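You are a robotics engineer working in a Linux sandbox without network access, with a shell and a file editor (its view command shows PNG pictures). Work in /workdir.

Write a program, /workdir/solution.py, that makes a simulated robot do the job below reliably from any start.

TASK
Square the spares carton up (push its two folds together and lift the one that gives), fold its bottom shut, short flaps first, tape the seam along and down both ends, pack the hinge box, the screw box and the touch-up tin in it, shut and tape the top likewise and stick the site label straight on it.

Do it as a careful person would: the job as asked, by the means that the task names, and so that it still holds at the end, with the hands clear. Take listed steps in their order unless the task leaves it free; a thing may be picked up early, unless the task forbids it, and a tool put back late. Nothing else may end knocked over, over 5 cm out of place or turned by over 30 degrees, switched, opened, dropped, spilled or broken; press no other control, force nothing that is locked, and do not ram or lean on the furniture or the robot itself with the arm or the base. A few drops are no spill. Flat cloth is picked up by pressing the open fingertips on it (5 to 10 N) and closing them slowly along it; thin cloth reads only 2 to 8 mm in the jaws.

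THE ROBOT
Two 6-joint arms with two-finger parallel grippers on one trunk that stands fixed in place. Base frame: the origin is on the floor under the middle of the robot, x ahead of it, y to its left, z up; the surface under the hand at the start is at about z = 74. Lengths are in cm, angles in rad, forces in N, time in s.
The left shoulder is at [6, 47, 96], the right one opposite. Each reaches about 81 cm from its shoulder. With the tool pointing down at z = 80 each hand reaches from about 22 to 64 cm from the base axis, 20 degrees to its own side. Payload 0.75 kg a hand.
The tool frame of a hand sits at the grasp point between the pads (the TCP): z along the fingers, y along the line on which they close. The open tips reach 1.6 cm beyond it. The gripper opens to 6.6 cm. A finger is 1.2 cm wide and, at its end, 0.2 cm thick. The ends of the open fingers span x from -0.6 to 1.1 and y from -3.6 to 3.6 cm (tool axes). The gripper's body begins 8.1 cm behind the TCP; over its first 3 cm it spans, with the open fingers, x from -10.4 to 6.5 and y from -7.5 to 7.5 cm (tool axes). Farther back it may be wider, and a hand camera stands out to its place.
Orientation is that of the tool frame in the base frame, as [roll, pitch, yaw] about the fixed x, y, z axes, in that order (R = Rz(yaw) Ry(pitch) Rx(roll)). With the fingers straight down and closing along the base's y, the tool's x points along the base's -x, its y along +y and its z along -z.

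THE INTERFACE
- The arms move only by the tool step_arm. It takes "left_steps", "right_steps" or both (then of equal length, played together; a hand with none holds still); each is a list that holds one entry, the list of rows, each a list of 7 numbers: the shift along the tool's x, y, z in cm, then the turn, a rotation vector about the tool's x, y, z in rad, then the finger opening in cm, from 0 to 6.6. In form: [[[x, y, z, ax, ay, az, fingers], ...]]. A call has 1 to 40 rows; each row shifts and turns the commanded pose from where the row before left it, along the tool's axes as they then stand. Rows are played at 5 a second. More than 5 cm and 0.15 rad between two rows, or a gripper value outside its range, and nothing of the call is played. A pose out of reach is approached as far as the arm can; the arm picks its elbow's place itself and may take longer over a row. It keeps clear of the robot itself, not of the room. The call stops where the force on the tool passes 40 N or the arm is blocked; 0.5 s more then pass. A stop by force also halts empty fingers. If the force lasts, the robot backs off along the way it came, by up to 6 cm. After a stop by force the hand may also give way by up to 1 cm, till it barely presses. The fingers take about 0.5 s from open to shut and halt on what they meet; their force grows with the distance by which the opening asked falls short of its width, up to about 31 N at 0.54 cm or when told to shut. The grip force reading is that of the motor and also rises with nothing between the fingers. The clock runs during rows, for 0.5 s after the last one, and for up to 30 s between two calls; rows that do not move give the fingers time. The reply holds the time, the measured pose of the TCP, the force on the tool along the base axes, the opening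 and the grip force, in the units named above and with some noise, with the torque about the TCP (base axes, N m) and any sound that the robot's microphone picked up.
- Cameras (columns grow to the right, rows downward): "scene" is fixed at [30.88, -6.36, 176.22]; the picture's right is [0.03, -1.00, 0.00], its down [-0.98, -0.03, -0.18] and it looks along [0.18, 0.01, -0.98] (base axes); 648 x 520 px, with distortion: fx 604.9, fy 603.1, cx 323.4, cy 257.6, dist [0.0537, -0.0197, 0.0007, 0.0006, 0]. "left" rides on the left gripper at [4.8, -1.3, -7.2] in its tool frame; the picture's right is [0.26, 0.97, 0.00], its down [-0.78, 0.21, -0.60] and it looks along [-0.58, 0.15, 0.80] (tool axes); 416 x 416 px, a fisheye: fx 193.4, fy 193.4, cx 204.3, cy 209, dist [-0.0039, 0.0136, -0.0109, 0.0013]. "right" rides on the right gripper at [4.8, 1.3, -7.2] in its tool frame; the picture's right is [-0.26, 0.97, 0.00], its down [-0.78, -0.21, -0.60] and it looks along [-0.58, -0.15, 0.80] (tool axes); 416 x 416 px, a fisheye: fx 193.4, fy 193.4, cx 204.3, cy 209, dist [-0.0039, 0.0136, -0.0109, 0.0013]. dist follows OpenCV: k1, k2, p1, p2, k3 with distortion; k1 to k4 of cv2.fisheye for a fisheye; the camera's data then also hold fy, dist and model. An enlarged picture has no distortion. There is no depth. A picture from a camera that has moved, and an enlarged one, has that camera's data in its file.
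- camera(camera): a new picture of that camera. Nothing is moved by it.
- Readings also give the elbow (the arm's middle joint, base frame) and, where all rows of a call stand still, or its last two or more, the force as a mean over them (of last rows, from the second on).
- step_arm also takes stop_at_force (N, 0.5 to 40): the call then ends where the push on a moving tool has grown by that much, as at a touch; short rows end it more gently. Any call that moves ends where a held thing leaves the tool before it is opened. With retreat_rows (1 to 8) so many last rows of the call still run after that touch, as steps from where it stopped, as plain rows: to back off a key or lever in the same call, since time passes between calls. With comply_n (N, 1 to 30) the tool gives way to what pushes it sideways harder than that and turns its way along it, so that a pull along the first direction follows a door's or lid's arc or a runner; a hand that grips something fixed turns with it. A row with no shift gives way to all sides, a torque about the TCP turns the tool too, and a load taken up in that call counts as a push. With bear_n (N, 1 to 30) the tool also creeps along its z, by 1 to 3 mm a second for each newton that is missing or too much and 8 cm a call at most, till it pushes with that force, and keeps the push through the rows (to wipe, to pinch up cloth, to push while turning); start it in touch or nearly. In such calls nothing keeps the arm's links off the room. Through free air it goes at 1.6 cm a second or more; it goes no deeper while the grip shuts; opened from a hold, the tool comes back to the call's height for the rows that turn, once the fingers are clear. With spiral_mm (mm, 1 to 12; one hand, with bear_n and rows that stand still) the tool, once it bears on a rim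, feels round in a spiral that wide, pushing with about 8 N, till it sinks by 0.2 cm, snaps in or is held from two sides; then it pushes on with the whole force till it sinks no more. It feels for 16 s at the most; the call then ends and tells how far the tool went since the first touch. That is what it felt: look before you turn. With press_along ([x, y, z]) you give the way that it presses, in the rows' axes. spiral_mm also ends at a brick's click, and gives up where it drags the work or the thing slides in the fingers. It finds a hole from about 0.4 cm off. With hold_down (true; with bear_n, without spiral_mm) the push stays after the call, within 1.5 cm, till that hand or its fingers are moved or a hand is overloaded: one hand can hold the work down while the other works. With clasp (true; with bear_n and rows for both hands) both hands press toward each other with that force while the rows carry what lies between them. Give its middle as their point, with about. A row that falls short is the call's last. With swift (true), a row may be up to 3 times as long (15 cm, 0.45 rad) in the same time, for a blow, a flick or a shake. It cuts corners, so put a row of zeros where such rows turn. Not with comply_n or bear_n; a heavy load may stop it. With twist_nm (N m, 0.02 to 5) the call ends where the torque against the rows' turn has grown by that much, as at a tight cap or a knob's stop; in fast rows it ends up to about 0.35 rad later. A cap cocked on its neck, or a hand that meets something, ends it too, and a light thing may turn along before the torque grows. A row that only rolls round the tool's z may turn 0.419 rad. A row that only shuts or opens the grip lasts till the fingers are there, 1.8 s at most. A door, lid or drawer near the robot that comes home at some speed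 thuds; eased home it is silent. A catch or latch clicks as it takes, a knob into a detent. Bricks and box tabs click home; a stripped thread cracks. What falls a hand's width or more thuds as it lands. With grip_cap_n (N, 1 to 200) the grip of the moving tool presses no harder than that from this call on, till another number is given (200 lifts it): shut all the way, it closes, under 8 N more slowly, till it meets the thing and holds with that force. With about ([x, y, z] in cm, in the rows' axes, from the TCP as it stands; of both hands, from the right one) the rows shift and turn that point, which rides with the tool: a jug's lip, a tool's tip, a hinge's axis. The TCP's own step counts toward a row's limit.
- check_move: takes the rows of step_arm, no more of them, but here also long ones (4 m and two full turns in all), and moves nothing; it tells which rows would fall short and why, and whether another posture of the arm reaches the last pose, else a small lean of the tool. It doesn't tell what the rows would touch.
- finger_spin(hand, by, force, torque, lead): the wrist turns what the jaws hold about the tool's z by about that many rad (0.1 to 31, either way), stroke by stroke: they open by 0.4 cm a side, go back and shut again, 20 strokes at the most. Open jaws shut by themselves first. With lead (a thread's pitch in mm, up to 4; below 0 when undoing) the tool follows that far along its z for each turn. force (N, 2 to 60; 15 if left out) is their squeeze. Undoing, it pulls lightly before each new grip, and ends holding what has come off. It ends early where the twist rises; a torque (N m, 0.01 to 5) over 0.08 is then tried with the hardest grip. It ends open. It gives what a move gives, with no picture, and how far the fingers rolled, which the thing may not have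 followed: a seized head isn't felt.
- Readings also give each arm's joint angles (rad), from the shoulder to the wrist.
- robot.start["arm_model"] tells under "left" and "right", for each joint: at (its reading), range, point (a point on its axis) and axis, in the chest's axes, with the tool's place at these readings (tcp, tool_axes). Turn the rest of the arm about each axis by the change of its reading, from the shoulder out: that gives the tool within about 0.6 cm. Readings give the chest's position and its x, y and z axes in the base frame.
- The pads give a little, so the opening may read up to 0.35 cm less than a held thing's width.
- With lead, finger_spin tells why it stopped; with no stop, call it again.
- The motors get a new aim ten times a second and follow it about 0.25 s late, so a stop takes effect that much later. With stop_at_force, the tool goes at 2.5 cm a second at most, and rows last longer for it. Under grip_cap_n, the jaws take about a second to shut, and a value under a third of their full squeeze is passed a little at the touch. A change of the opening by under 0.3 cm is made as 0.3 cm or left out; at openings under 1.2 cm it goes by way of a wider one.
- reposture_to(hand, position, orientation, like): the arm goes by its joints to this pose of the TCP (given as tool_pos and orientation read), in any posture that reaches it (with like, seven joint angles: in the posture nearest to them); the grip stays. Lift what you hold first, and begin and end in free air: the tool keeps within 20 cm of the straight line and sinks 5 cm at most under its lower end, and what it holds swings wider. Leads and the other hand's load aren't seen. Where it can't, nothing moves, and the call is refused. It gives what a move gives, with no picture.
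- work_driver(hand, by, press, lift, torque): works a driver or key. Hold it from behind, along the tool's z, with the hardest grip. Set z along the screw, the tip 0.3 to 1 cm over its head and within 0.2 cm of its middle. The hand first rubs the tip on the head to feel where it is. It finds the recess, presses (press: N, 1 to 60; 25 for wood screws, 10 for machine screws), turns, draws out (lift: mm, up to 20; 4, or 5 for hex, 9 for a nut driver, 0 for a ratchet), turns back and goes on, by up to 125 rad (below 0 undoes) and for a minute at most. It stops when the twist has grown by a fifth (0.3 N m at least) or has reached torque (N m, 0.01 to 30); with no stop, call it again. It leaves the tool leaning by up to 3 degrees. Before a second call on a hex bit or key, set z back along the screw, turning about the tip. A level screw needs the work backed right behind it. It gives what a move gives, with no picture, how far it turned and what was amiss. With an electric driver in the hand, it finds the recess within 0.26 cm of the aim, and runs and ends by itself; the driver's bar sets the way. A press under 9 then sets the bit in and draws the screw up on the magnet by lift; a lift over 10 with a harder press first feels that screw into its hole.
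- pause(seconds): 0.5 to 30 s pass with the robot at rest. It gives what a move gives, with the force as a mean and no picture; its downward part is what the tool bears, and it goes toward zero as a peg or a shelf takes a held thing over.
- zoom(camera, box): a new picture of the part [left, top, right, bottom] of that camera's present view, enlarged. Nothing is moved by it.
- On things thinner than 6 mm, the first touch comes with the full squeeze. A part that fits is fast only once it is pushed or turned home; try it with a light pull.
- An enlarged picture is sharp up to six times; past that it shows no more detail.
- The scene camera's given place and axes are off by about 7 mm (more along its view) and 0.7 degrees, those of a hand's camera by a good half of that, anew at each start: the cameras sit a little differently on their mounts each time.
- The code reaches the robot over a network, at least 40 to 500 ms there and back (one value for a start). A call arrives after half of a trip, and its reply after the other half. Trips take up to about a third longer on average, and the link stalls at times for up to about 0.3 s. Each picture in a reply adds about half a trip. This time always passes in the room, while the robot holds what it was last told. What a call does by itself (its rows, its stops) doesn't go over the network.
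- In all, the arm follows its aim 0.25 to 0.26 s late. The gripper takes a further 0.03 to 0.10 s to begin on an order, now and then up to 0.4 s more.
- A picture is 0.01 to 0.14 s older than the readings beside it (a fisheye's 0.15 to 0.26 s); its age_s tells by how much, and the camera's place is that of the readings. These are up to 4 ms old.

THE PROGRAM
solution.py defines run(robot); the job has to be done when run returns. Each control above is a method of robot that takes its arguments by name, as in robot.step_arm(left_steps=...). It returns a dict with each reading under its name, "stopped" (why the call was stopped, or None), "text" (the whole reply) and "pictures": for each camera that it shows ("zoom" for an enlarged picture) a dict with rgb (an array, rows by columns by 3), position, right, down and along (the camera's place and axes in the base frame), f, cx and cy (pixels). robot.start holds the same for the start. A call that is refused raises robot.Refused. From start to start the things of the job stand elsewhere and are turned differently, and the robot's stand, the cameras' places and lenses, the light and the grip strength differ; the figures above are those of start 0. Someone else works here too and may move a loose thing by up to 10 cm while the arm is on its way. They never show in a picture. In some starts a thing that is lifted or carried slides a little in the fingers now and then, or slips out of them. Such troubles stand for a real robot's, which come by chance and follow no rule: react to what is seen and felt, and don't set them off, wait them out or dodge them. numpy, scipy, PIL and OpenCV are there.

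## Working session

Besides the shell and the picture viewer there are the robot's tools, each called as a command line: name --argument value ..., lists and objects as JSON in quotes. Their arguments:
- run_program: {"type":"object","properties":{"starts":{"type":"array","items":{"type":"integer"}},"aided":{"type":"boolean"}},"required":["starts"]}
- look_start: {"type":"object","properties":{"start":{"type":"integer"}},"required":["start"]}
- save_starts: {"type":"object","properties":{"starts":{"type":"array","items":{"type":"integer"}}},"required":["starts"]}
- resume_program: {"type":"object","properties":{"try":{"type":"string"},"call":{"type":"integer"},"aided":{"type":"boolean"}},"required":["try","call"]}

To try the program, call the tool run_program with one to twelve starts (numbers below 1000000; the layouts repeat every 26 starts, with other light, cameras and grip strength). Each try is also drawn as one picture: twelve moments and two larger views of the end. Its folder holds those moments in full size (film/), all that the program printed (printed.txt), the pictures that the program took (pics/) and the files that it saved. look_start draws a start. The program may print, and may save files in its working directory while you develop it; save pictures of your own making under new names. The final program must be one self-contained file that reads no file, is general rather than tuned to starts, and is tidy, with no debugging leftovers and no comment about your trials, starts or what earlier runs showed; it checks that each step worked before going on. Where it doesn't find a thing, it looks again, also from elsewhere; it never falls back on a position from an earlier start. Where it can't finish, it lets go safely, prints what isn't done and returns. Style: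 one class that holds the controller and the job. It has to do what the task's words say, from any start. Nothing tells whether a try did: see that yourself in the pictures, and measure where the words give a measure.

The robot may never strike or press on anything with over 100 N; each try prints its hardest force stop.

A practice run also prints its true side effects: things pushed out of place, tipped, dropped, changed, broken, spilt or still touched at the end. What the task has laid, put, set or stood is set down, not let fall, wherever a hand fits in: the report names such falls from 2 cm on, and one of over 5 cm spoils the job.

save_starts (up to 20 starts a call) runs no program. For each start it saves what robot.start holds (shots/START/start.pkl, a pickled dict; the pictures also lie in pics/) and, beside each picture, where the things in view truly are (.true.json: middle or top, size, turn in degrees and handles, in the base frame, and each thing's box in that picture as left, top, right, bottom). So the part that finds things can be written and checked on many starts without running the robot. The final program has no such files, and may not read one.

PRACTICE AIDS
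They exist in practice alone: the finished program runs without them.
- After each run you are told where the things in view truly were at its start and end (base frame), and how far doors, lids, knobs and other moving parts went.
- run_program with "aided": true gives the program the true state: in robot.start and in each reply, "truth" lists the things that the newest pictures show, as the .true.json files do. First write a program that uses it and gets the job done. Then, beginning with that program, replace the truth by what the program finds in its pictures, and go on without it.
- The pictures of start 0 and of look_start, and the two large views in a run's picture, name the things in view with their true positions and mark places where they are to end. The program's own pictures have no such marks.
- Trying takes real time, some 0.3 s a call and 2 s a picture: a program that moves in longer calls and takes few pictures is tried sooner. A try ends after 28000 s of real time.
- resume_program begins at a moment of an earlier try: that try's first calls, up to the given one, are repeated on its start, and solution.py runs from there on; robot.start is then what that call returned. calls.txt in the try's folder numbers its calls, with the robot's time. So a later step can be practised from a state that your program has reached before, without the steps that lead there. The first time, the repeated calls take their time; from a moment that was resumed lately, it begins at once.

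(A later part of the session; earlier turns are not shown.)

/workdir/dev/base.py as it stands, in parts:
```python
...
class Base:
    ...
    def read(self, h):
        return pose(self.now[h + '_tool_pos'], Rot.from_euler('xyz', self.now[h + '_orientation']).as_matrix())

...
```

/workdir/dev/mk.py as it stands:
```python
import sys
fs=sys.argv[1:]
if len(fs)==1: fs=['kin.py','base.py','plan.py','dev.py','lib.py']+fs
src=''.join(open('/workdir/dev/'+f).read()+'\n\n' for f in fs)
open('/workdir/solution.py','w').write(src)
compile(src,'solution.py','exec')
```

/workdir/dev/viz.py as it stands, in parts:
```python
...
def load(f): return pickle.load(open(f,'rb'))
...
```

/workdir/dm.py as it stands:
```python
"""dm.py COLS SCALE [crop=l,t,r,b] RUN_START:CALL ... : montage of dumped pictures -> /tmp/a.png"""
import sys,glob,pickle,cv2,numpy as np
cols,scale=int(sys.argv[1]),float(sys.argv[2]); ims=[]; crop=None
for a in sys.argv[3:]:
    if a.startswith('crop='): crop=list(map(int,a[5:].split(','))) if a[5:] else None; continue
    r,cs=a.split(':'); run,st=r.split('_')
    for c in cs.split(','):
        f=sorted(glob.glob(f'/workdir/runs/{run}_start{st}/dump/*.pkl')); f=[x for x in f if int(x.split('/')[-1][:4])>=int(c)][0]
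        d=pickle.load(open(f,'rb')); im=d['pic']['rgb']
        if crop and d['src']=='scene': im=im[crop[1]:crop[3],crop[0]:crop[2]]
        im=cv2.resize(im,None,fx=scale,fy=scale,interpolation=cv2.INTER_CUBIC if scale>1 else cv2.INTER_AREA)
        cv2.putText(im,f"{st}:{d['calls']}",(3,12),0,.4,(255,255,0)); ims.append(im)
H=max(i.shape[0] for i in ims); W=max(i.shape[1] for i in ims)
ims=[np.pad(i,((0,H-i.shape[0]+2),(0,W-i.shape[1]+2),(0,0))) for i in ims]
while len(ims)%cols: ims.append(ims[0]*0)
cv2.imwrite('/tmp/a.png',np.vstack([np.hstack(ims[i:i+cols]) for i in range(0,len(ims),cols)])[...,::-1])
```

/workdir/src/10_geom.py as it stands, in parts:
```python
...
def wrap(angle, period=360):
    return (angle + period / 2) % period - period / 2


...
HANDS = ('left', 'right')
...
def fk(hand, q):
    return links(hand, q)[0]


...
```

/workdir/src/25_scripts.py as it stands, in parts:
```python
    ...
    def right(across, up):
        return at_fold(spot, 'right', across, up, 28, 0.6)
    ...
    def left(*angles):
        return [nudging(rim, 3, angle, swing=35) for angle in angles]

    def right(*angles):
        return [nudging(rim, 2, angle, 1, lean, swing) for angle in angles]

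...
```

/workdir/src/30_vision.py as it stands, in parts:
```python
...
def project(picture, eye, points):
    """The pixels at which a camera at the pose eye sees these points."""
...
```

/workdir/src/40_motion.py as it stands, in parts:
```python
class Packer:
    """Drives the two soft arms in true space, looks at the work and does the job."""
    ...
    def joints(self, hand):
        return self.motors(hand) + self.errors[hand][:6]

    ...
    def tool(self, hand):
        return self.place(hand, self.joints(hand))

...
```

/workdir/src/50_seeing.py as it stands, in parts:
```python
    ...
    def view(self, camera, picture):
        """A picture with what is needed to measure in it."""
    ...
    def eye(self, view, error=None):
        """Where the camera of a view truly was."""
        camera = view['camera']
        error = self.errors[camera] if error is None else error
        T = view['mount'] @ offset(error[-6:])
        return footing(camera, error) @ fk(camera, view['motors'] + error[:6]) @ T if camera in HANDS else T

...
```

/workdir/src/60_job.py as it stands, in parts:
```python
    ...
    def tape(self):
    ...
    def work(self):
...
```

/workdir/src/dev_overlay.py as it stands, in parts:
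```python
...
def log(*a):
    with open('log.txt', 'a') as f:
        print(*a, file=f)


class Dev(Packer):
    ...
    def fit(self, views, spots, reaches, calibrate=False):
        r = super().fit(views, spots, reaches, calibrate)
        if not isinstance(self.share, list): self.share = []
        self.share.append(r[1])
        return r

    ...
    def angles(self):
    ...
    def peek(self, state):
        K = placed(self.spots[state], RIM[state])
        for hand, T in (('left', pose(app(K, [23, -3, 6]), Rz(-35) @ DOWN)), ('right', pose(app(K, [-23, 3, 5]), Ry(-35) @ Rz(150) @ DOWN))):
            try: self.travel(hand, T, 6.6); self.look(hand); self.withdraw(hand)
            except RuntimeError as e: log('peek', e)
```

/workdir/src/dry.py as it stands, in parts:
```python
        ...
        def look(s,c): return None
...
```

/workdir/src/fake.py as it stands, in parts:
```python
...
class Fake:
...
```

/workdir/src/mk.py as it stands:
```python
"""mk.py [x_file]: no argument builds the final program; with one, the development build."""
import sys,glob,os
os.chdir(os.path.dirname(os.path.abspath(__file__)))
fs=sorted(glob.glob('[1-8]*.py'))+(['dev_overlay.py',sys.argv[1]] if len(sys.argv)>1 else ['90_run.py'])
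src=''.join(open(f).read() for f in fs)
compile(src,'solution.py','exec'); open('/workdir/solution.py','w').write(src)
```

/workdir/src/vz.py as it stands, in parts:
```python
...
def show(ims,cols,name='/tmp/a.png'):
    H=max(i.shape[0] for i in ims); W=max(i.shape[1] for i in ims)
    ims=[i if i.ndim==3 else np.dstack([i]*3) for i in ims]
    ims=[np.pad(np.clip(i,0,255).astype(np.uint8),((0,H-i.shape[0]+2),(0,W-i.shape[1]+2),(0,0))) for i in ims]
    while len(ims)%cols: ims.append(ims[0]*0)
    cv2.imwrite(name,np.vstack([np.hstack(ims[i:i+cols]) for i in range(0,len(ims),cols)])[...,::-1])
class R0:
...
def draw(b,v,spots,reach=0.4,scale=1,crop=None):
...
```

View /tmp/a.png

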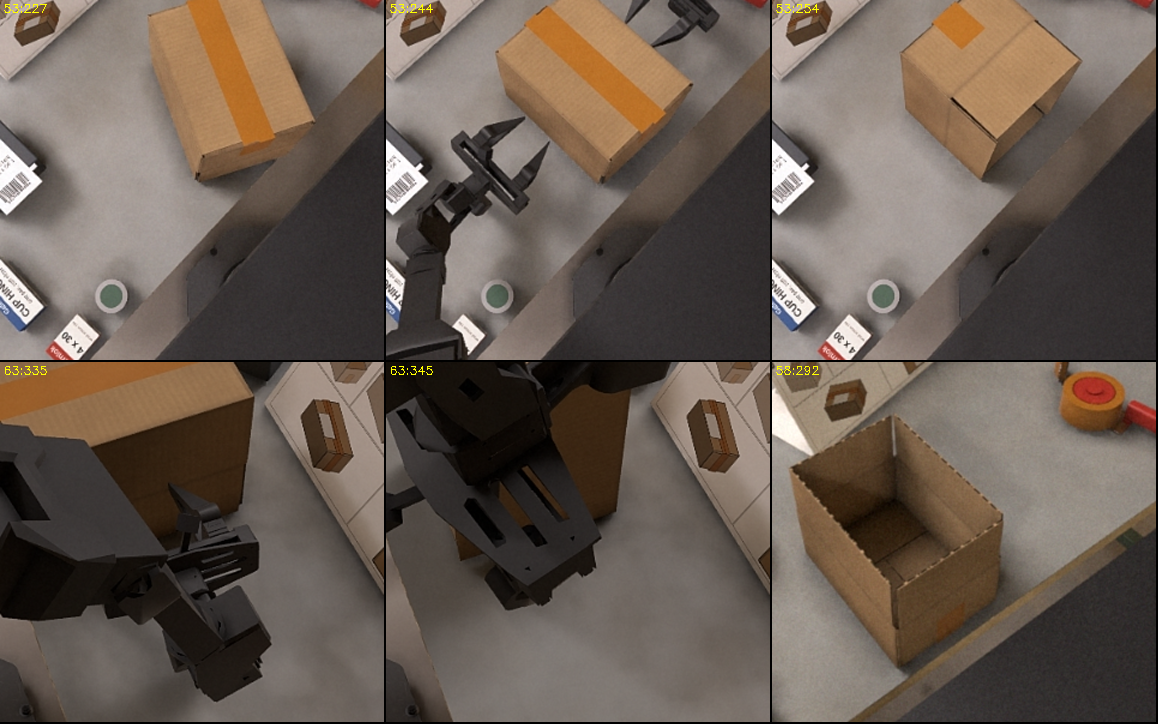

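```bash
cd /workdir; python3 - <<'E'
import json,glob,numpy as np,re
seen={}
for f in glob.glob('shots/*/pics/*scene.json')+glob.glob('runs/*/pics/000_scene.json'):
    d=json.load(open(f)); s=int(re.search(r'(?:shots/|start)(\d+)',f).group(1)); seen[s]=d
print(list(d.keys()))
print(' | '.join(f"{s}:{np.round(seen[s]['position']).astype(int).tolist()} f{seen[s]['f']:.0f}".replace(', ',',') for s in sorted(seen)))
E
cd src; cat > x_flip.py <<'E'

FIRST, LAST, PEEK = 7, 8, False


def run(robot):
    b = Dev(robot, '/workdir/runs/090_start53/7.pkl')
    b.peek('inverted')
    old = Packer.move
    def move(self, left=None, right=None, **k):
        if isinstance(left, list) and len(left) == 13:
            for i in range(0, 13, 2):
                old(self, left[max(0, i - 1):i + 1], right[max(0, i - 1):i + 1], **k); self.look('scene'); self.angles()
                log([(self.tool(h)[:3, 3].round(1), np.round(self.now[h + '_force'])) for h in HANDS])
        else: old(self, left, right, **k)
    Packer.move = move
    try: b.work()
    except KeyboardInterrupt: pass
E
python3 mk.py x_flip.py
```

```text
['position', 'right', 'down', 'along', 'f', 'cx', 'cy', 'fy', 'dist', 'model', 'age_s']
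0:[31,-6,176] f605 | 1:[29,11,176] f504 | 2:[21,13,179] f598 | 3:[19,23,178] f544 | 4:[35,2,175] f557 | 5:[2,-17,209] f694 | 6:[-34,39,179] f694 | 7:[19,5,179] f438 | 8:[27,-30,176] f600 | 9:[22,2,178] f599 | 10:[15,17,207] f694 | 11:[-15,-88,220] f694 | 12:[24,8,195] f579 | 13:[33,10,178] f576 | 14:[19,0,178] f580 | 15:[18,-7,174] f694 | 16:[24,-6,178] f448 | 17:[24,7,175] f466 | 18:[31,-26,173] f560 | 19:[12,-20,179] f588 | 20:[34,1,177] f583 | 21:[20,10,171] f478 | 22:[18,8,175] f557 | 23:[32,-13,175] f592 | 24:[29,-26,171] f515 | 25:[38,-7,175] f605 | 53:[24,19,174] f474 | 55:[21,19,179] f574 | 58:[-11,22,158] f575 | 63:[22,-69,152] f694 | 69:[38,-36,173] f544 | 70:[29,-5,174] f502
```

resume_program --try "090_start53" --call 227 --aided true

```text
start 53: the program ran to its end; ended at 787 s after 87 calls; force stops 0; side effects: none; picture: runs/091_start53/film.png
truly, at the start (base frame, cm): spares carton middle [45.0, -1.5, 74.2], turned -90.0 degrees; hinge box middle [38.5, 15.8, 75.8], turned 174.0 degrees; spares carton inside top [40.5, -1.5, 82.8], turned -90.0 degrees; screw box middle [28.6, 33.2, 75.9], turned 3.0 degrees; touch-up tin middle [29.2, 24.1, 76.0], turned 175.0 degrees; site label middle [55.5, 23.0, 81.5], turned -90.0 degrees; spares carton front bottom flap middle [35.6, -1.5, 74.2], turned to 0.0 degrees (shut 90.0, open 0.0); spares carton back bottom flap middle [35.6, -18.5, 75.2], turned to 0.0 degrees (shut 90.0, open 0.0); spares carton left bottom flap middle [36.0, 2.0, 74.9], turned to 0.0 degrees (shut 90.0, open 0.0); spares carton back wall middle [45.0, -18.5, 75.2], turned to 178.0 degrees (shut 90.0, open 0.0); spares carton left wall middle [45.0, 2.0, 74.9], turned to 2.0 degrees (shut 90.0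, open 0.0); label feeder middle [58.1, 23.0, 77.7], turned -90.0 degrees; spares carton front top flap middle [54.4, -1.5, 74.2], turned to 0.0 degrees (shut 90.0, open 0.0); spares carton back top flap middle [54.4, -18.5, 75.2], turned to 0.0 degrees (shut 90.0, open 0.0); spares carton left top flap middle [54.0, 2.0, 74.9], turned to 0.0 degrees (shut 90.0, open 0.0); red tape gun middle [45.9, -43.3, 76.9], turned 5.0 degrees
truly, at the end (base frame, cm): spares carton middle [43.0, -19.0, 86.3], turned 88.0 degrees; hinge box middle [41.5, 35.2, 75.8], turned 0.0 degrees; screw box middle [28.6, 33.2, 75.9], turned 3.0 degrees; touch-up tin middle [29.2, 24.1, 76.0], turned 175.0 degrees; site label middle [55.5, 23.0, 81.5], turned -90.0 degrees; spares carton front top flap middle [33.6, -18.7, 86.3], turned to 0.1 degrees (shut 90.0, open 0.0); spares carton left top flap middle [34.2, -10.3, 98.5], turned to 0.0 degrees (shut 90.0, open 0.0); spares carton left wall middle [43.2, -10.5, 98.5], turned to 88.7 degrees (shut 90.0, open 0.0); red tape gun middle [45.9, -43.2, 76.9], turned 10.0 degrees; spares carton front bottom flap middle [48.2, -14.8, 86.4], turned to 90.2 degrees (shut 90.0, open 0.0)
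truly, parts that move: spares carton front bottom flap turns from 90 (shut) to 0 (open) degrees: 0 at the start, -4.2 to 90.3 on the way, 90.2 at the end; spares carton back bottom flap turns from 90 (shut) to 0 (open) degrees: 0 at the start, -0.5 to 90.3 on the way, 90.2 at the end; spares carton left bottom flap turns from 90 (shut) to 0 (open) degrees: 0 at the start, -17.4 to 138.9 on the way, 89.9 at the end; spares carton back wall turns from 90 (shut) to 0 (open) degrees: 178 at the start, 45 to 178 on the way, 91.3 at the end; spares carton left wall turns from 90 (shut) to 0 (open) degrees: 2 at the start, 2 to 135 on the way, 88.7 at the end; spares carton front top flap turns from 90 (shut) to 0 (open) degrees: 0 at the start, -8.3 to 1.3 on the way, 0.1 at the end; spares carton back top flap turns from 90 (shut) to 0 (open) degrees: 0 at the start, -0.6 to 11.5 on the way, 1.5 at the end; spares carton left top flap turns from 90 (shut) to 0 (open) degrees: 0 at the start, 0 to 0 on the way, 0 at the end
Stopping, as the upright carton is not to be seen. Not done: turn it over, pack the hinge box, pack the screw box, pack the tin, fold the short top flaps, shut and tape the top, peel the label off, stick it on.
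```

```bash
cd /workdir; awk '/^\[247\]/,/review/' runs/091_start53/log.txt | cut -c1-170 | sed 's/array//g' | head -24; python3 dm.py 4 0.9 crop=190,130,510,400 091_53:249,251,253,255,257,259,261,263
```

```text
[247] turn_over:1740 L p[41.8  0.8 89.4] e[-0.3 -0.1  0.1] F[ 6.  3. -5.] w5.47 R p[ 41.2 -20.3  89.6] e[-0.3 -0.   0.3] F[ 5. -7. -5.] w5.48
       T bbf=90 fbf=90 lbf=90 rbf=90 btf=1 ftf=0 ltf=0 bw=91 lw=89 rw=89 | spares [38.5, -18.7, 96.0] y-1.0 t90 | inside [38.6, -10.0, 100.5] y-1.0 tNone
[(([39.4,  0.7, 94.4]), ([ 6.,  4., -4.])), (([ 39.1, -20.5,  94.4]), ([ 5., -6., -4.]))]
       T bbf=90 fbf=90 lbf=90 rbf=90 btf=1 ftf=0 ltf=0 bw=91 lw=89 rw=89 | spares [37.9, -18.7, 95.0] y-2.0 t89 | inside [34.9, -10.1, 98.3] y-2.0 tNone
[(([39.3,  0.6, 94.5]), ([-0., 10.,  1.])), (([ 39.1, -20.5,  94.3]), ([  1., -10.,   2.]))]
       T bbf=90 fbf=90 lbf=90 rbf=90 btf=1 ftf=0 ltf=0 bw=91 lw=89 rw=89 | spares [37.5, -18.6, 94.3] y-1.0 t90 | inside [33.4, -9.8, 95.6] y-1.0 tNone
[(([39.5,  0.7, 94. ]), ([-2., 13.,  2.])), (([ 39. , -20.4,  94.1]), ([ -5., -11.,   1.]))]
       T bbf=90 fbf=90 lbf=90 rbf=90 btf=1 ftf=0 ltf=0 bw=91 lw=89 rw=89 | spares [37.4, -18.7, 93.6] y178.0 t90 | inside [33.2, -10.0, 92.5] y178.0 tNone
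[(([39.3,  0.5, 93.9]), ([-4., 14.,  4.])), (([ 39.1, -20.4,  93.9]), ([ -4., -10.,   1.]))]
       T bbf=90 fbf=90 lbf=90 rbf=90 btf=1 ftf=0 ltf=0 bw=91 lw=89 rw=89 | spares [37.9, -18.9, 93.2] y179.0 t92 | inside [34.5, -10.5, 89.8] y179.0 tNone
[(([39. ,  0.4, 93.5]), ([-4., 13.,  0.])), (([ 39.4, -20.6,  94. ]), ([  1., -10.,  -7.]))]
       T bbf=90 fbf=90 lbf=90 rbf=90 btf=1 ftf=0 ltf=0 bw=91 lw=89 rw=89 | spares [38.0, -18.8, 92.8] y179.0 t92 | inside [36.8, -10.2, 88.3] y179.0 tNone
[(([39. ,  0.5, 93.8]), ([ 6.,  3., -5.])), (([ 39.1, -20.4,  94.1]), ([ 5., -7., -4.]))]
       T bbf=90 fbf=90 lbf=90 rbf=90 btf=1 ftf=0 ltf=0 bw=91 lw=89 rw=89 | spares [43.6, -18.9, 92.0] y-4.0 t91 | inside [47.8, -10.2, 93.7] y-4.0 tNone
[(([39.2,  0.6, 93.9]), ([ 6.,  2., -5.])), (([ 39.1, -20.4,  94.3]), ([ 4., -5., -4.]))]
[261] turn_over:1740 L p[39.2  0.6 93.9] e[-0.5 -0.1 -0.4] F[ 6.  2. -5.] w5.46 R p[ 39.1 -20.4  94.3] e[-0.3  0.1  0. ] F[ 4. -5. -4.] w5.48
[262] turn_over:1740 L p[39.9  0.5 82.2] e[ 0.2 -0.1  0.7] F[-3. 14.  9.] w5.46 R p[ 39.5 -20.5  81.8] e[0.1 0.  0.4] F[-3. -7.  7.] w5.48
[263] turn_over:1740 L p[39.8  0.5 81.5] e[ 0.1 -0.1  0.1] F[-1.  1.  2.] w5.46 R p[ 39.5 -20.4  81.6] e[0.1 0.1 0.2] F[-2.  1.  3.] w5.48
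[264] turn_over:1740 L p[39.7  3.7 82.7] e[-0.   0.1  0.5] F[ 3. -3. -5.] w5.46 R p[ 39.5 -23.6  82.8] e[ 0.1 -0.1  0.6] F[ 3.  0. -5.] w5.48
[265] review:1688 L p[ 31.2  42.6 110.7] e[-0.1  0.5 -0.3] F[ 3. -1.  3.] w5.46
```

View /tmp/a.png

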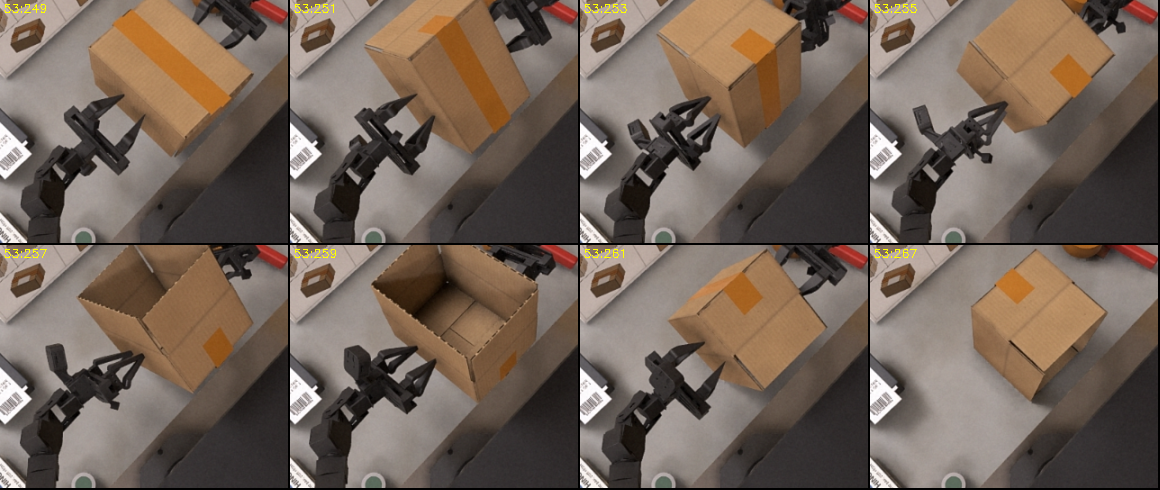

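```bash
cd /workdir/runs; f(){ sed -n $2p 090_start$1/log.txt | sed -e 's/  */ /g' -e 's/\[ /[/g' | cut -c1-170; echo; }; f 55 174,198; f 69 396,407; grep -h "slip\|gun in hand" 090_start*/log.txt | sed -e 's/  */ /g' | awk '/slip/{s=$0; sub(/.*roller/,"",s); printf "%s |", s} /gun in/{print $NF}' | tr '\n' ';' | cut -c1-2500
```

```text
[169] fold_longs:1728 L p[34.7 -9.7 94.5] e[-0.3 -0.6 -0.2] F[1. -10. 29.] w4.56 R p[39.8 -18.9 99.9] e[-0.3 -0.1 -0.3] F[2. 2. -2.] w0.0
 find inverted share [0.4 0.41] [41.2 -11.6 172.1 84.2 90. 90. 90. 95.3] true [41.1 -11.3 167. 89.1 90. 90. 90.3 90.3]
 confirm lit card [1. 1. 1. 1.]
== 6t call 170 t 377
[171] take_gun:1751 R p[44. -47.9 86.5] e[-0. 0.1 0.2] F[-4. 1. 0.] w5.54
 find gun share [0.79 0.79] [47.7 -47. -11.2] true [46.8 -47.6 -12. ]
[173] take_gun:1752 R p[44.1 -48.1 76.3] e[0.1 -0.1 -0. ] F[0. -0. 2.] w5.54
[174] take_gun:1752 R p[44.1 -48.1 76.2] e[0.1 -0. -0.1] F[-1. 1. 4.] w2.18
[175] take_gun:1757 R p[43.8 -47.9 90.4] e[-0.1 0.2 0.1] F[1. 0. -8.] w2.18 roller [-25. 37.4 1.1] aim [-25.2 37.5 1. ] s0
[176] tape:1784 R p[42.1 -39.2 125. ] e[-0.3 0.1 -0.2] F[4. 2. -1.] w2.18 roller [-7.3 44.6 28.8] aim [-7.8 44.6 29.1] s-1
[178] tape:1784 R p[63.5 -14.8 102.9] e[0. -0. -1.5] F[-9. -2. -4.] w2.18 roller [-15.6 0.3 -6.4] aim [-16. -0. -5.] s101
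 slip [0.57 0.56 0.56 0.55 0.59 0.53] roller [0.23 0. -2.73] swing 9.0
 gun in hand (age 0): centre [-0.2 0. 0.5] handle [-0.3 0.1 0.4] pivot -0.8
 tight tape:1786 r0strength=-0.9 r1strength=-1.8 r2strength=-1.8 r3strength=-1.8 r4strength=-1.8 r5strength=-1.7
TROUBLE the work is out of reach [('tape', 1786)]
 T bbf=90 fbf=90 lbf=90 rbf=90 btf=8 ltf=1 bw=91 lw=89 rw=89 | inside [41.1, -11.4, 92.1] y-13.0 tNone | spares [39.3, -19.8, 87.6] y-13.0 t90
[182] let_go:1838 R p[63.7 -14.8 103.4] e[0.2 0. -1.1] F[-4. -1. -6.] w2.18
[183] let_go:1842 R p[63.7 -14.8 103.4] e[0.2 0. -1.1] F[-4. -1. -5.] w2.18
[184] let_go:1845 R p[63.6 -17.7 102.6] e[0.9 -0. -4.9] F[35. 7. -17.] w2.18 roller [-15.7 0.6 -6.7] aim [-15.9 0.3 -2.2] s103
 slip [0.57 0.54 0.54 0.53 0.53 0.55] roller [0.4 0. -2.08] swing 7.5
 gun in hand (age 0): centre [-0.3 -0. 0.2] handle [-0.4 0. 0.3] pivot 0.7
 NOTE 187 stopped in row 2 (right hand): the force on the tool passed its limit at 40 N (the readings are from after the stop); the commanded pose is now the measured one
[187] lay_gun_down:1776 R p[63.3 -17.6 101.6] e[0. 0. 0.] F[-8. -1. -3.] w2.18 roller [-15.2 1.4 -7.9] aim [-15.2 1.4 -7.9] s103
TROUBLE a move ended early: stopped in row 2 (right hand): the force on the tool passed its limit at 40 N (the readings are from after the stop); the commanded pose is no
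 T bbf=90 fbf=89 lbf=90 rbf=90 btf=4 ltf=1 bw=91 lw=89 rw=89 | inside [41.0, -11.8, 92.1] y-13.0 tNone | spares [39.2, -20.3, 87.6] y-13.0 t90

== 12t call 353 t 857
[355] take_gun:1751 R p[39. -60.4 86.1] e[-0.2 -0.1 -0.2] F[-4. 2. 0.] w5.46
 find gun share [0.67 0.66] [42.1 -57.6 2.1] true [42.3 -57.6 2. ]
[357] take_gun:1752 R p[38.5 -59.1 76.3] e[-0.2 0.4 0. ] F[1. -0. 2.] w5.46
[358] take_gun:1752 R p[38.5 -59.1 76.3] e[-0.2 0.3 0. ] F[2. 1. 3.] w2.2
[359] take_gun:1757 R p[38.6 -59.3 87.5] e[-0.1 0.1 0.3] F[5. -4. -9.] w2.17 roller [-38.6 33.1 0.3] aim [-38.8 33.1 -0. ] s0
[360] tape:1784 R p[41.6 -35. 121.3] e[-0.1 0.4 -0.4] F[4. 3. -0.] w2.17 roller [3. 10.2 37.9] aim [2.6 10.4 38.8] s170
[362] tape:1784 R p[65.2 -26. 93.2] e[-0.3 -0.1 -1.2] F[-5. -0. -2.] w2.17 roller [-15.8 0.6 -6.2] aim [-16. -0. -5.] s112
 slip [0.57 0.61 0.6 0.58 0.56 0.17] roller [0.32 0. -0.7 ] swing 2.3
 gun in hand (age 0): centre [-0. -0. -0.7] handle [-0.1 -0.1 -0.8] pivot -0.8
 tight tape:1786 l12reach=0.5
TROUBLE the work is out of reach [('tape', 1786)]

 [ 0.27 0. -0.77] swing 2.3 |-0.0; [ 0.27 0. -1.52] swing 3.8 |-2.0; [ 0.23 0. -2.73] swing 9.0 |-0.8; [ 0.4 0. -2.08] swing 7.5 |0.7; [ 0.23 0. -2.78] swing 9.1 |-1.2; [ 0.07 0. -3.26] swing 9.9 |-1.1; [ 0.11 0. -3.18] swing 9.8 |-0.9; [ 0.25 0. -2.64] swing 8.9 |-0.6; [ 0.34 0. -2.63] swing 8.8 |-1.0; [ 0.24 0. -3. ] swing 9.9 |-0.7; [ 0.25 0. -3.05] swing 10.0 |-1.0; [ 0.33 0. -2.3 ] swing 7.9 |-0.0; [ 0.45 0. -1.89] swing 6.4 |1.2; [ 0.22 0. -2.71] swing 8.5 |-1.3; [ 0.22 0. -2.83] swing 8.8 |-1.0; [ 0.08 0. -3.17] swing 9.7 |-1.0; [ 0.12 0. -3.08] swing 9.5 |-0.5; [ 0.24 0. -2.21] swing 7.9 |-0.6; [ 0.34 0. -2.24] swing 8.0 |-1.5; [ 0.36 0. -3.55] swing 11.1 |-1.0; [ 0.41 0. -3.53] swing 11.2 |-1.1; [ 0.19 0. -2.86] swing 9.1 |-1.2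; [ 0.09 0. -3.48] swing 10.5 |-2.3; [ 0.21 0. -2.83] swing 9.1 |-1.0; [ 0.2 0. -2.83] swing 9.1 |-0.8; [ 0.01 0. -3.47] swing 10.5 |-1.7; [ 0.04 0. -3.57] swing 10.8 |-2.2; [ 0.28 0. -2.75] swing 9.1 |0.1; [ 0.17 0. -3.24] swing 10.2 |-0.9; [ 0.14 0. -3.36] swing 10.6 |-0.9; [ 0.14 0. -3.35] swing 10.6 |-1.0; [ 0.08 0. -3.48] swing 10.5 |-0.6; [ 0.11 0. -3.33] swing 10.3 |-1.1; [ 0.27 0. -0.32] swing 1.8 |0.2; [ 0.23 0. -1.13] swing 3.9 |-2.7; [ -3.06 0. -12.4 ] swing 42.1 |6.0; [ -1.89 0. -11.62] swing 35.0 |9.0; [ -3.26 0. -12.54] swing 43.2 |4.9; [ -2.56 0. -11.9 ] swing 40.6 |2.9; [ 0.22 0. -0.17] swing 1.4 |-0.3; [ 0.38 0. -0.13] swing 1.2 |0.0; [ 0.32 0. -0.7 ] swing 2.3 |-0.8; [ 0.32 0. -0.47] swing 1.9 |0.0; [ 0.03 0. -0.66] swing 2.2 |-0.7; [ 0.24 0. -0.4 ] swing 1.6 |0.2; [ 0.1 0. -0.45] swing 0.9 |-0.2; [ 0.2 0. -0.29] swing 0.7 |-0.1; [ 0.3 0. -0.35] swing 1.3 |-0.1; [ 0.19 0. -0.34] swing 1.4 |-0.2; [ 0.32 0. -0.27] swing 1.6 |-0.8; [ 0.33 0. -0.65] swing 2.4 |-1.2; [ 0.13 0. -0.83] swing 3.1 |-1.0; [ 0.2 0. -0.81] swing 3.1 |-0.7; [0.22 0. 0.1 ] swing 0.6 |-0.7; [ 0.12 0. -0.38] swing 1.6 |-1.3; [ 0.21 0. -0.39] swing 1.7 |-0.6; [ 0.29 0. -0.13] swing 1.1 |-0.3; [ 0.46 0. -0.37] swing 1.7 |-0.4; [ 0.43 0. -0.61] swing 2.3 |-1.3; [ 0.21 0. -0.88] swing 2.9 |-0.2; [ 0.23 0. -0.76] swing 2.7 |-0.3; [ 0.15 0. -0.64] swing 1.2 |-0.4; [ 0.2 0. -0.48] swing 1.0 |-0.4; [ 0.06 0. -0.49] swing 1.5 |-0.6; [ 0.19 0. -0.52] swing 1.6 |-0.7; [ 0.19 0. -0.29] swing 1.6 |-0.7; [ 0.16 0. -0.2 ] swing 1.4 |-0.8; [ 0.04 0. -0.58] swing 1.6 |-0.7; [ 0.18 0. -0.52] swing 1.5 |-0.4; [ 0.24 0. -0.3 ] swing 1.2 |-0.7; [ 0.07 0. -0.34] swing 1.3 |-0.9; [ 0.19 0. -0.45] swing 1.6 |-0.3; [ 0.26 0. -0.26] swing 1.2 |-0.1; [ -2.97 0. -11.
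```

```bash
cd /workdir/runs; f(){ sed -n $2p 090_start$1/log.txt | sed -e 's/  */ /g' -e 's/\[ /[/g' | cut -c1-170; echo; }; f 70 175,186; f 70 209,222;  f 58 38,47; f 58 359,366
```

```text
[170] take_gun:1751 R p[41.5 -54.4 86. ] e[0.2 0.3 -0.3] F[-6. 1. 1.] w5.53
 find gun share [0.9] [44.9 -53.3 -4.8] true [44.6 -53.1 -5. ]
[172] take_gun:1752 R p[41.4 -54.7 76.3] e[0.2 -0. -0. ] F[1. 0. 2.] w5.53
[173] take_gun:1752 R p[41.5 -54.8 76.2] e[0.2 -0. -0.1] F[3. -0. 9.] w2.27
[174] take_gun:1757 R p[41.4 -54.7 87.2] e[0.1 0.1 0.1] F[6. -4. -9.] w2.2 roller [-36.5 33.2 -7. ] aim [-36.4 33.3 -7. ] s-5
[175] tape:1784 R p[41.9 -35.5 121.3] e[0.3 -0.1 -0.4] F[4. 2. -2.] w2.2 roller [-0. 6.9 31.3] aim [0.2 6.9 31.9] s176
[177] tape:1784 R p[63.1 -22.2 101.4] e[-0.3 0.1 -1.4] F[-8. -2. -4.] w2.2 roller [-15.4 0.3 -6.2] aim [-16. -0. -5.] s113
 slip [0. 0.1 0.21 0.26 0.2 0.62] roller [-2.97 0. -11.44] swing 39.9
 gun in hand (age 0): centre [0.6 -0.5 -0.5] handle [0.6 -0.4 -0.6] pivot -0.9
 NOTE 180 stopped in row 4 (right hand): the force on the tool passed its limit at 40 N (the readings are from after the stop); the commanded pose is now the measured one
[180] tape:1786 R p[63.4 -22.4 101. ] e[0. 0. 0.] F[-5. -0. -3.] w2.2 roller [-18.8 -12.1 -4.5] aim [-18.8 -12.1 -4.5] s105
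TROUBLE a move ended early: stopped in row 4 (right hand): the force on the tool passed its limit at 40 N (the readings are from after the stop); the commanded pose is no

 NOTE 205 stopped in row 4 (right hand): the force on the tool passed its limit at 40 N (the readings are from after the stop); the commanded pose is now the measured one
[205] tape:1786 R p[63.7 -22.3 100.9] e[0. 0. 0.] F[-8. -1. -2.] w2.2 roller [-17.2 -7.4 -7.9] aim [-17.2 -7.4 -7.9] s108
TROUBLE a move ended early: stopped in row 4 (right hand): the force on the tool passed its limit at 40 N (the readings are from after the stop); the commanded pose is no
 T bbf=88 fbf=89 rbf=90 bw=92 rw=88 | spares [35.4, -19.8, 87.6] y-25.0 t90 | inside [39.0, -11.9, 92.1] y-25.0 tNone
[207] let_go:1838 R p[63.8 -22.3 101. ] e[0. -0. 0.1] F[6. 1. -8.] w2.2
[208] let_go:1842 R p[63.7 -22.3 101.1] e[0. -0. 0.2] F[6. 0. -8.] w2.2
[209] let_go:1845 R p[62.2 -25.2 104.4] e[0.1 -0.3 0.4] F[9. 1. -7.] w2.2 roller [-17.2 -4.4 -4.4] aim [-16.9 -4.4 -4.8] s107
 slip [0. 0.07 0.07 0.25 0.33 0.31] roller [0.63 0. -6.61] swing 23.0
 gun in hand (age 0): centre [-0.1 -0.5 -2.9] handle [0.6 -0.5 1. ] pivot 24.4
[212] lay_gun_down:1776 R p[39.9 -34.7 133.1] e[-0.4 -0.6 -0.1] F[5. 1. -2.] w2.2 roller [0.6 4.5 45.3] aim [0.5 3.7 45.3] s-163
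 NOTE 214 stopped in row 22 (right hand): the held thing left the tool; the commanded pose is now the measured one
[214] lay_gun_down:1776 R p[40.9 -51.4 87.8] e[0. 0. 0.] F[-0. 0. -0.] w0.0 roller [-33.6 24.2 -5. ] aim [-33.6 24.2 -5. ] s-4
TROUBLE a move ended early: stopped in row 22 (right hand): the held thing left the tool; the commanded pose is now the measured one [('let_go', 1851), ('lay_gun_down', 1
 T bbf=87 fbf=88 rbf=90 bw=92 rw=88 | spares [35.4, -19.8, 87.6] y-25.0 t90 | inside [39.0, -11.9, 92.1] y-25.0 tNone

== 2 call 50 t 110
(np.float64(26.5), np.float64(40.5)) {('shut', 'inverted'): array([39.73, -11.54, 154.13]), ('shut', 'upright'): array([42.05, -8.19, 151.14]), 'square': array([45.36, -1
#### 2 make_room t=110 cpu=17
[51] pick:1608 L p[46.8 6.7 85.5] e[-0. -0.3 0.1] F[-7. 7. 1.] w6.59
 find hinge box share [0.97] [47.7 9.2 71.3] true [47.2 8.5 71. ]
[53] pick:1609 L p[47.1 7.4 85.6] e[0.1 0.3 0.2] F[7. -6. -3.] w6.59
[54] pick:1609 L p[46.9 7.3 76. ] e[-0. 0.2 -0.4] F[0. 1. 2.] w6.59
[55] pick:1609 L p[47. 7.3 75.8] e[0.1 0.3 -0.6] F[1. 0. 6.] w0.0
TROUBLE the hinge box is not in the jaws [('make_room', 1579), ('pick', 1610), ('check_width', 1619)]
 T bbf=0 fbf=0 lbf=0 btf=0 ftf=0 ltf=0 bw=178 lw=2 | spares [39.3, -18.7, 74.2] y-63.0 t0 | inside [35.3, -20.7, 82.8] y-63.0 tNone

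== 10 call 326 t 807
#### 10 pack_tin t=807 cpu=38
[327] pick:1608 L p[33.4 17.4 85.4] e[0. -0.1 0. ] F[0. 0. 2.] w6.59
 find tin share [0.88] [33.4 17.6 0.1] true [33.2 17.1 60. ]
 NOTE 329 stopped in row 7 (left hand): the force on the tool passed its limit at 40 N (the readings are from after the stop); the commanded pose is now the measured one
[329] pick:1609 L p[34.2 15.6 79.7] e[0. 0. 0.] F[-2. 2. 3.] w6.59
TROUBLE a move ended early: stopped in row 7 (left hand): the force on the tool passed its limit at 40 N (the readings are from after the stop); the commanded pose is now
 T bbf=90 fbf=90 lbf=90 rbf=90 btf=-1 ftf=-1 rtf=7 bw=92 lw=88 rw=88 | spares [30.0, -1.6, 79.2] y89.0 t90
```

```bash
cd /workdir/src; cat >> vz.py <<'E'
def load(key,call):
    run,st=key.split('_'); f=[x for x in sorted(glob.glob(f'/workdir/runs/{run}_start{st}/dump/*.pkl')) if int(x.split('/')[-1][:4])>=call][0]
    d=pickle.load(open(f,'rb')); b=Packer(R0(d['now'])); b.errors=d['errors']; b.grey=d['grey']; b.spots=d['spots']; b.q={h:b.joints(h) for h in HANDS}
    return b,b.view(d['src'],d['pic']),d
def true_carton(d,name,near):
    T=d['things']; t=T['inside']; f='bottom' if name=='inverted' else 'top'; c=T['left wall']['now']
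    return np.array([*t['top'][:2], near+wrap(t['yaw']-near,180), c if name=='inverted' else 180-c]+[T.get(f'{w} {f} flap',{}).get('now',0) for w in ('left','right','front','back')])
E
cat > /tmp/t1.py <<'E'
exec(open('/workdir/src/vz.py').read())
ims=[]
for key,c,name,g,sp in (('090_53',227,'inverted',153,[90]*5),('090_55',170,'inverted',165,[90]*5),('090_63',335,'inverted',179,[90]*5),('090_58',292,'upright',179,[90,0,0,0,0]),('090_70',169,'inverted',155,[90]*5),('090_69',353,'upright',145,[90]*5)):
    b,v,d=load(key,c); t=true_carton(d,name,g); s,sh=b.fit([v],{name:np.r_[t[:3],sp]},(2,1.2,.7,.4,.3)); print(key,t,s[name],sh)
    im=draw(b,v,s,0.3,2); u=(project(v['picture'],b.eye(v),[*t[:2],85])*2).astype(int); ims.append(im[max(0,u[1]-190):u[1]+190,max(0,u[0]-200):u[0]+200])
show(ims,3)
for s in (53,55,58,63,69,70):
    for f in sorted(glob.glob(f'/workdir/runs/090_start{s}/dump/*right.pkl'))[10:14]:
        n=pickle.load(open(f,'rb'))['now']
        if n['right_gripper_width']<3: print(s,n['right_grasp_force'],n['right_gripper_width']); break
E
python3 /tmp/t1.py
```

```text
090_53 [ 39.  -12.2 153.   88.7  90.   90.   90.2  90.3] [ 39.59 -12.52 154.39  89.65  90.    90.    90.    90.  ] {'inverted': np.float64(0.4380165289256198)}
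090_55 [ 41.1 -11.3 167.   89.1  90.   90.   90.3  90.3] [ 41.25 -11.6  172.1   84.17  90.    90.    90.    95.23] {'inverted': np.float64(0.40860215053763443)}
090_63 [ 39.8 -10.1 179.   87.9  90.   90.   90.2  90.3] [ 40.71 -10.07 179.89  87.04  90.    90.    90.    84.25] {'inverted': np.float64(0.6122448979591837)}
090_58 [ 39.2 -10.7 179.   91.8   1.2  -0.    1.2   1. ] [ 39.75 -10.21 179.56  92.12   0.86   3.15   2.9    0.57] {'upright': np.float64(0.6466165413533834)}
090_70 [ 39.  -11.9 155.   87.7  90.   90.   90.3  90.3] [ 39.58 -12.33 155.39  87.27  90.    90.    90.    90.  ] {'inverted': np.float64(0.4936708860759494)}
090_69 [ 44.3 -11.5 145.   92.1  90.   90.   90.3  90.3] [ 44.11 -11.48 144.48  92.1   90.    90.    90.    90.  ] {'upright': np.float64(0.5714285714285714)}
53 30.1 2.18
55 23.2 2.18
58 33.0 2.19
63 22.6 2.18
69 31.5 2.17
70 19.7 2.2
```

View /tmp/a.png

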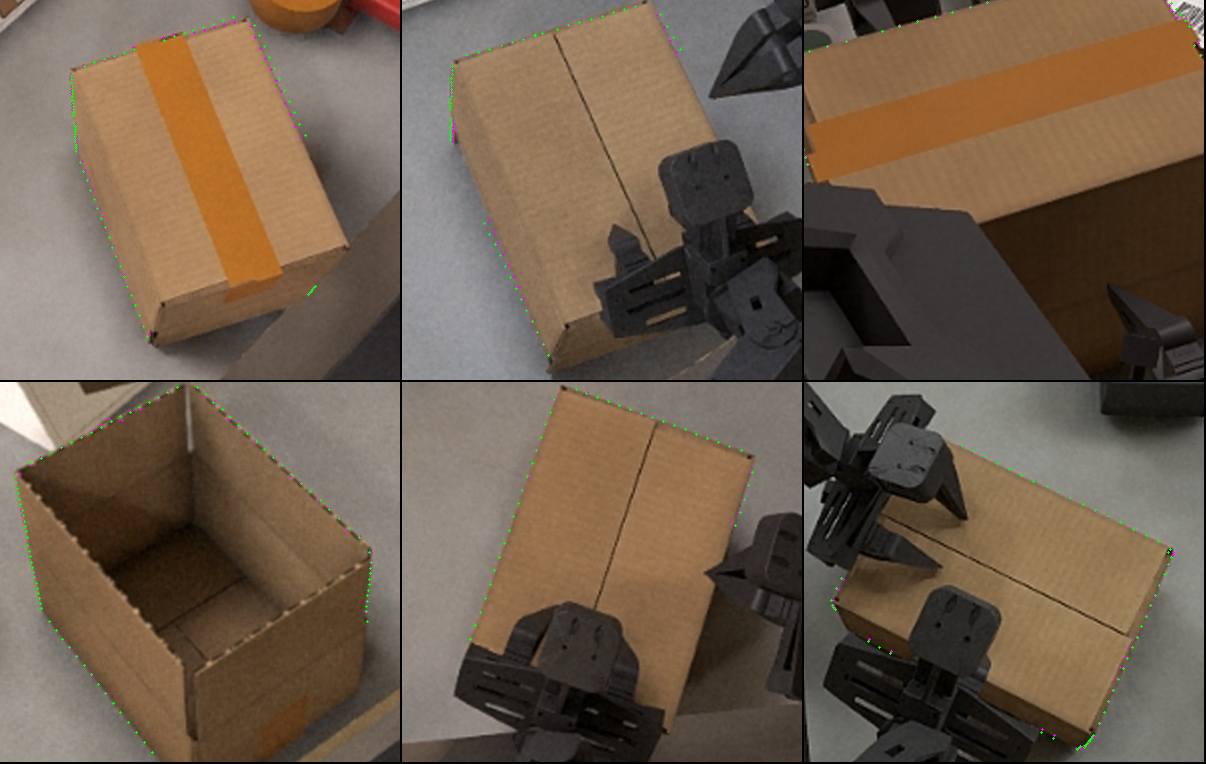

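```bash
cd /workdir/runs; cat > ../tl.sh <<'E'
#!/bin/bash
# tl.sh RUN_DIR FROM,TO : compact tape log
sed -n $2p /workdir/runs/$1/log.txt | sed -e 's/  */ /g' -e 's/\[ /[/g' -e 's/ *NOTE [0-9]* .*heard:/   heard/' -e 's/ e\[[^]]*\]//' -e 's/:[0-9]* R p\[[^]]*\]//' -e 's/\.\([] ]\)/\1/g' -e 's/ roller//' | awk '/^ *heard/{h=$0; next} {print $0 h; h=""}' | grep -v "^ T" | cut -c1-150
E
chmod +x ../tl.sh; grep -n "== 6t\|slip" 090_start63/log.txt | cut -c1-120; ../tl.sh 090_start63 236,266; ../tl.sh 090_start63 286,330
```

```text
216:== 6t call 212 t 478
224:  slip [0.02 0.09 0.11 0.13 0.3  0.49] roller [ -3.06   0.   -12.4 ] swing 42.1
270:  slip [0.21 0.21 0.19 0.24 0.19 0.51] roller [ -1.89   0.   -11.62] swing 35.0
286:  slip [0.01 0.05 0.1  0.22 0.29 0.47] roller [ -3.26   0.   -12.54] swing 43.2
339:  slip [0.04 0.05 0.08 0.11 0.07 0.37] roller [ -2.56   0.   -11.9 ] swing 40.6
[232] tape F[8 2 8] w2.18 [-11 0.1 1.5] aim [-11.1 -0 1.4] s97   heard rip
[233] tape F[8 3 7] w2.18 [-9.3 0.2 1.5] aim [-9 -0 1.3] s93   heard rip
[234] tape F[7 2 7] w2.18 [-7.2 0.2 1.5] aim [-6.9 0 1.4] s90   heard rip
[235] tape F[6 2 6] w2.18 [-5.1 0.2 1.5] aim [-4.7 0 1.4] s86   heard rip
[236] tape F[6 3 7] w2.18 [-2.9 0.3 1.5] aim [-2.6 -0 1.3] s83   heard rip
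[237] tape:1786 L p[34.2 -7.3 94.8] F[-3 6 2] w4.63
[238] tape:1786 L p[40.1 -2.9 98.2] F[2 -1 3] w0.0
[239] tape:1786 L p[40.5 -3.1 94.9] F[1 1 2] w0.0
[240] tape:1786 L p[40.4 -3 94.7] F[-3 2 27] w0.0
[241] tape F[5 2 7] w2.18 [-0.7 0.2 1.5] aim [-0.6 -0 1.3] s78   heard rip
[242] tape F[3 3 7] w2.18 [1.4 0.2 1.5] aim [1.5 0 1.2] s72   heard rip
[243] tape F[4 4 7] w2.18 [3.3 0.2 1.4] aim [3.5 0 1.2] s67   heard rip
[244] tape F[0 -0 7] w2.23 [5.1 0.3 1.2] aim [5.6 0 1.1] s61   heard rip
[245] tape F[1 -1 4] w2.25 [6.9 0.5 0.8] aim [7.6 -0 1.1] s56
[246] coax F[1 -2 4] w2.31 [7.6 0.6 0.5] aim [8 -0 1.1] s55
[247] coax F[1 -3 3] w2.3 [7.5 1.8 0.6] aim [8 1.1 1.1] s55
[248] coax F[1 -4 4] w2.31 [7.6 -0.4 0.5] aim [8 -1.1 1.1] s55
[249] coax F[0 -3 5] w2.37 [7.7 0.7 0.2] aim [8 0 1.1] s55
[250] coax F[1 -1 6] w2.34 [7.6 2.7 0.4] aim [8 2.2 1.1] s56
[251] coax F[1 -1 6] w2.32 [7.5 -1.6 0.4] aim [8 -2.2 1.1] s56
TROUBLE the tape does not take [('tape', 1786), ('coax', 1299)]
 slip [0.01 0.05 0.1 0.22 0.29 0.47] [-3.26 0 -12.54] swing 43.2
 gun in hand (age 0): centre [0.2 -0.5 -0.2] handle [0.2 -0.5 0.6] pivot 4.9
[275] tape F[4 1 -2] w2.18 [-17.1 5.6 31.8] aim [-17.1 5.3 32.1] s39
[277] tape F[-10 -2 -5] w2.18 [-15.5 0.3 -6 ] aim [-16 0 -5] s109
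[278] tape F[-12 -1 -6] w2.18 [-14.9 0.1 -4.9] aim [-14.4 0 -4.7] s117
[279] tape F[-2 -4 -4] w2.28 [-12.6 -0.3 -4.1] aim [-13.6 0 -4.5] s121   heard rip
[280] tape F[-6 -4 -8] w2.32 [-12.3 -0.1 -2.1] aim [-13.6 -0 -2 ] s121   heard rip
[281] tape F[-6 -5 -8] w2.34 [-12.2 -0.1 -0.2] aim [-13.6 -0 -0.3] s121   heard rip
[282] tape F[10 3 -1] w2.18 [-10.8 0 2.4] aim [-11.2 -0 2.4] s98
[283] tape F[8 2 7] w2.18 [-11.1 0.1 1.6] aim [-11.1 0 1.4] s97   heard rip
[284] tape F[7 2 7] w2.18 [-9.2 0.3 1.6] aim [-9 -0 1.4] s94   heard rip
[285] tape F[6 3 6] w2.18 [-7.1 0.2 1.6] aim [-6.8 -0 1.4] s90   heard rip
[286] tape F[6 2 8] w2.18 [-4.9 0.2 1.6] aim [-4.7 0 1.4] s87   heard rip
[287] tape F[4 3 7] w2.18 [-2.8 0.3 1.6] aim [-2.6 0 1.4] s83   heard rip
[288] tape:1786 L p[40.4 -3.1 94.7] F[1 -2 2] w0.0
[289] tape:1786 L p[40.5 -3 99.2] F[2 -1 -3] w0.0
[290] tape:1786 L p[40.4 -3.1 94.7] F[2 1 4] w0.0
[291] tape:1786 L p[40.2 -3.3 94.7] F[5 -4 31] w0.0
[292] tape F[5 4 8] w2.18 [-0.8 0.3 1.6] aim [-0.6 0 1.3] s78   heard rip
[293] tape F[4 4 7] w2.18 [1.1 0.3 1.5] aim [1.5 0 1.2] s72   heard rip
[294] tape F[3 4 7] w2.18 [3 0.4 1.5] aim [3.5 -0 1.2] s67   heard rip
[295] tape F[1 0 6] w2.23 [5 0.3 1.3] aim [5.6 -0 1.1] s61   heard rip
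[296] tape F[1 -2 4] w2.25 [6.9 0.6 0.9] aim [7.6 -0 1.1] s56
[297] coax F[1 -2 4] w2.3 [7.6 0.7 0.7] aim [8 0 1.1] s56
[298] coax F[1 1 4] w2.3 [7.6 1.6 0.7] aim [8 1.1 1.1] s56   heard rip
[299] tape F[-0 -4 0] w2.28 [9.8 1.8 0.6] aim [9.7 1.1 1 ] s52   heard rip
[300] tape F[1 -6 -1] w2.28 [11.8 1.6 0.5] aim [11.7 1.1 1 ] s47   heard rip
[301] tape F[2 -7 -4] w2.18 [14.7 1.4 -0.7] aim [14.6 1.1 -0.6] s14
[302] tape F[-8 9 -6] w2.24 [13.3 1.4 -0.4] aim [13.6 1.1 -0.6] s14   heard rip
```

```bash
cd /workdir/src; cat >> vz.py <<'E'
def state(key,name):
    run,st=key.split('_'); b=Packer.__new__(Packer); b.__dict__.update(pickle.load(open(f'/workdir/runs/{run}_start{st}/{name}.pkl','rb'))); return b
E
head -c 600 ../runs/090_start70/calls.txt; echo; grep -E "^ *(174|175|176|177)\b" ../runs/090_start70/calls.txt | cut -c1-200
cat > /tmp/t2.py <<'E'
exec(open('/workdir/src/vz.py').read())
import fake
for s in (53,55,58,63,69,70):
    b=state(f'090_{s}','6t'); b.robot=fake.Fake(globals(),b.now,b.sent); b.find=lambda *a,**k: True; b.look=lambda c: None; b.width=lambda h: 2.2
    rows=b.rows; out=[]
    def r(keys,*a):
        p=rows(keys,*a)
        if b.load['right']['weight']: out.append([round(-fk('right',q[:6])[2,2],1) for q in p['right'][::2]])
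        return p
    b.rows=r
    def stop(): raise KeyboardInterrupt
    b.check_grip=stop
    try: b.tape()
    except KeyboardInterrupt: pass
    print(s,' | '.join(' '.join(map(str,o)) for o in out))
E
python3 /tmp/t2.py
```

```text
1 2.8 s step_arm
2 5.6 s step_arm
3 5.6 s camera
4 11.4 s step_arm
5 11.5 s camera
6 14.3 s step_arm
7 14.4 s camera
8 18.2 s step_arm
9 18.2 s camera
10 23.1 s step_arm
11 23.1 s camera
12 26.6 s step_arm
13 26.6 s camera
14 30.0 s step_arm
15 30.1 s camera
16 32.7 s step_arm
17 32.8 s camera
18 36.4 s step_arm
19 36.5 s camera
20 45.2 s step_arm
21 47.7 s step_arm
22 47.8 s camera
23 56.2 s step_arm
24 56.3 s camera
25 57.9 s step_arm
26 57.9 s camera
27 60.4 s step_arm
28 63.7 s step_arm
29 63.7 s camera
30 66.6 s step_arm
31 66.7 s camera
32 69.7 s step_arm
33 69.7 s camera
34 76.1 s step_
174 404.6 s step_arm
175 410.7 s step_arm
176 412.1 s reposture_to
177 416.1 s step_armTraceback (most recent call last):
  File "/tmp/t2.py", line 2, in <module>
    import fake
ModuleNotFoundError: No module named 'fake'
```

```bash
cd /workdir/src; sed -i "2a sys.path.insert(0,'/workdir/src')" vz.py; python3 /tmp/t2.py | sed 's/0\././g'
```

```text
53 1.0 1.0 .9 .8 .7 .5 .4 .4 .4 | .4 .6 .7 .8 .9 .9 .9 .9 .8 .7 .6 .4 .2 | -.4 -.4 -.4 -.4 -.4 -.3 -.2 -.1 -.0
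55 1.0 1.0 .9 .8 .7 .5 .4 .4 .4 | .4 .5 .6 .6 .6 .6 .6 .6 .5 .5 .4 .3 .2 .1 | -.2 -.2 -.2 -.1 -.1 -.1 -.1 -.0 -.0 -.0
58 1.0 1.0 .9 .8 .7 .5 .4 .4 .4 | .4 .6 .7 .8 .9 .9 1.0 1.0 .9 .8 .7 .6 .5 .3 | -.4 -.4 -.4 -.3 -.3 -.3 -.2 -.1 -.0
63 1.0 1.0 .9 .8 .7 .5 .4 .4 .4 | .4 .6 .7 .8 .9 .9 .9 .9 .9 .8 .7 .5 .4 .2 | -.4 -.4 -.4 -.4 -.3 -.3 -.2 -.1 -.0
69 1.0 1.0 .9 .8 .7 .5 .4 .4 .4 | .4 .6 .7 .8 .9 1.0 1.0 1.0 .9 .8 .7 .6 .5 .3 | -.4 -.4 -.4 -.3 -.3 -.3 -.2 -.1 -.0
70 1.0 1.0 .9 .8 .7 .5 .4 .4 .4 | .4 .6 .7 .8 .9 1.0 1.0 .9 .9 .8 .6 .5 .3 | -.3 -.4 -.4 -.3 -.3 -.2 -.1 -.0
```

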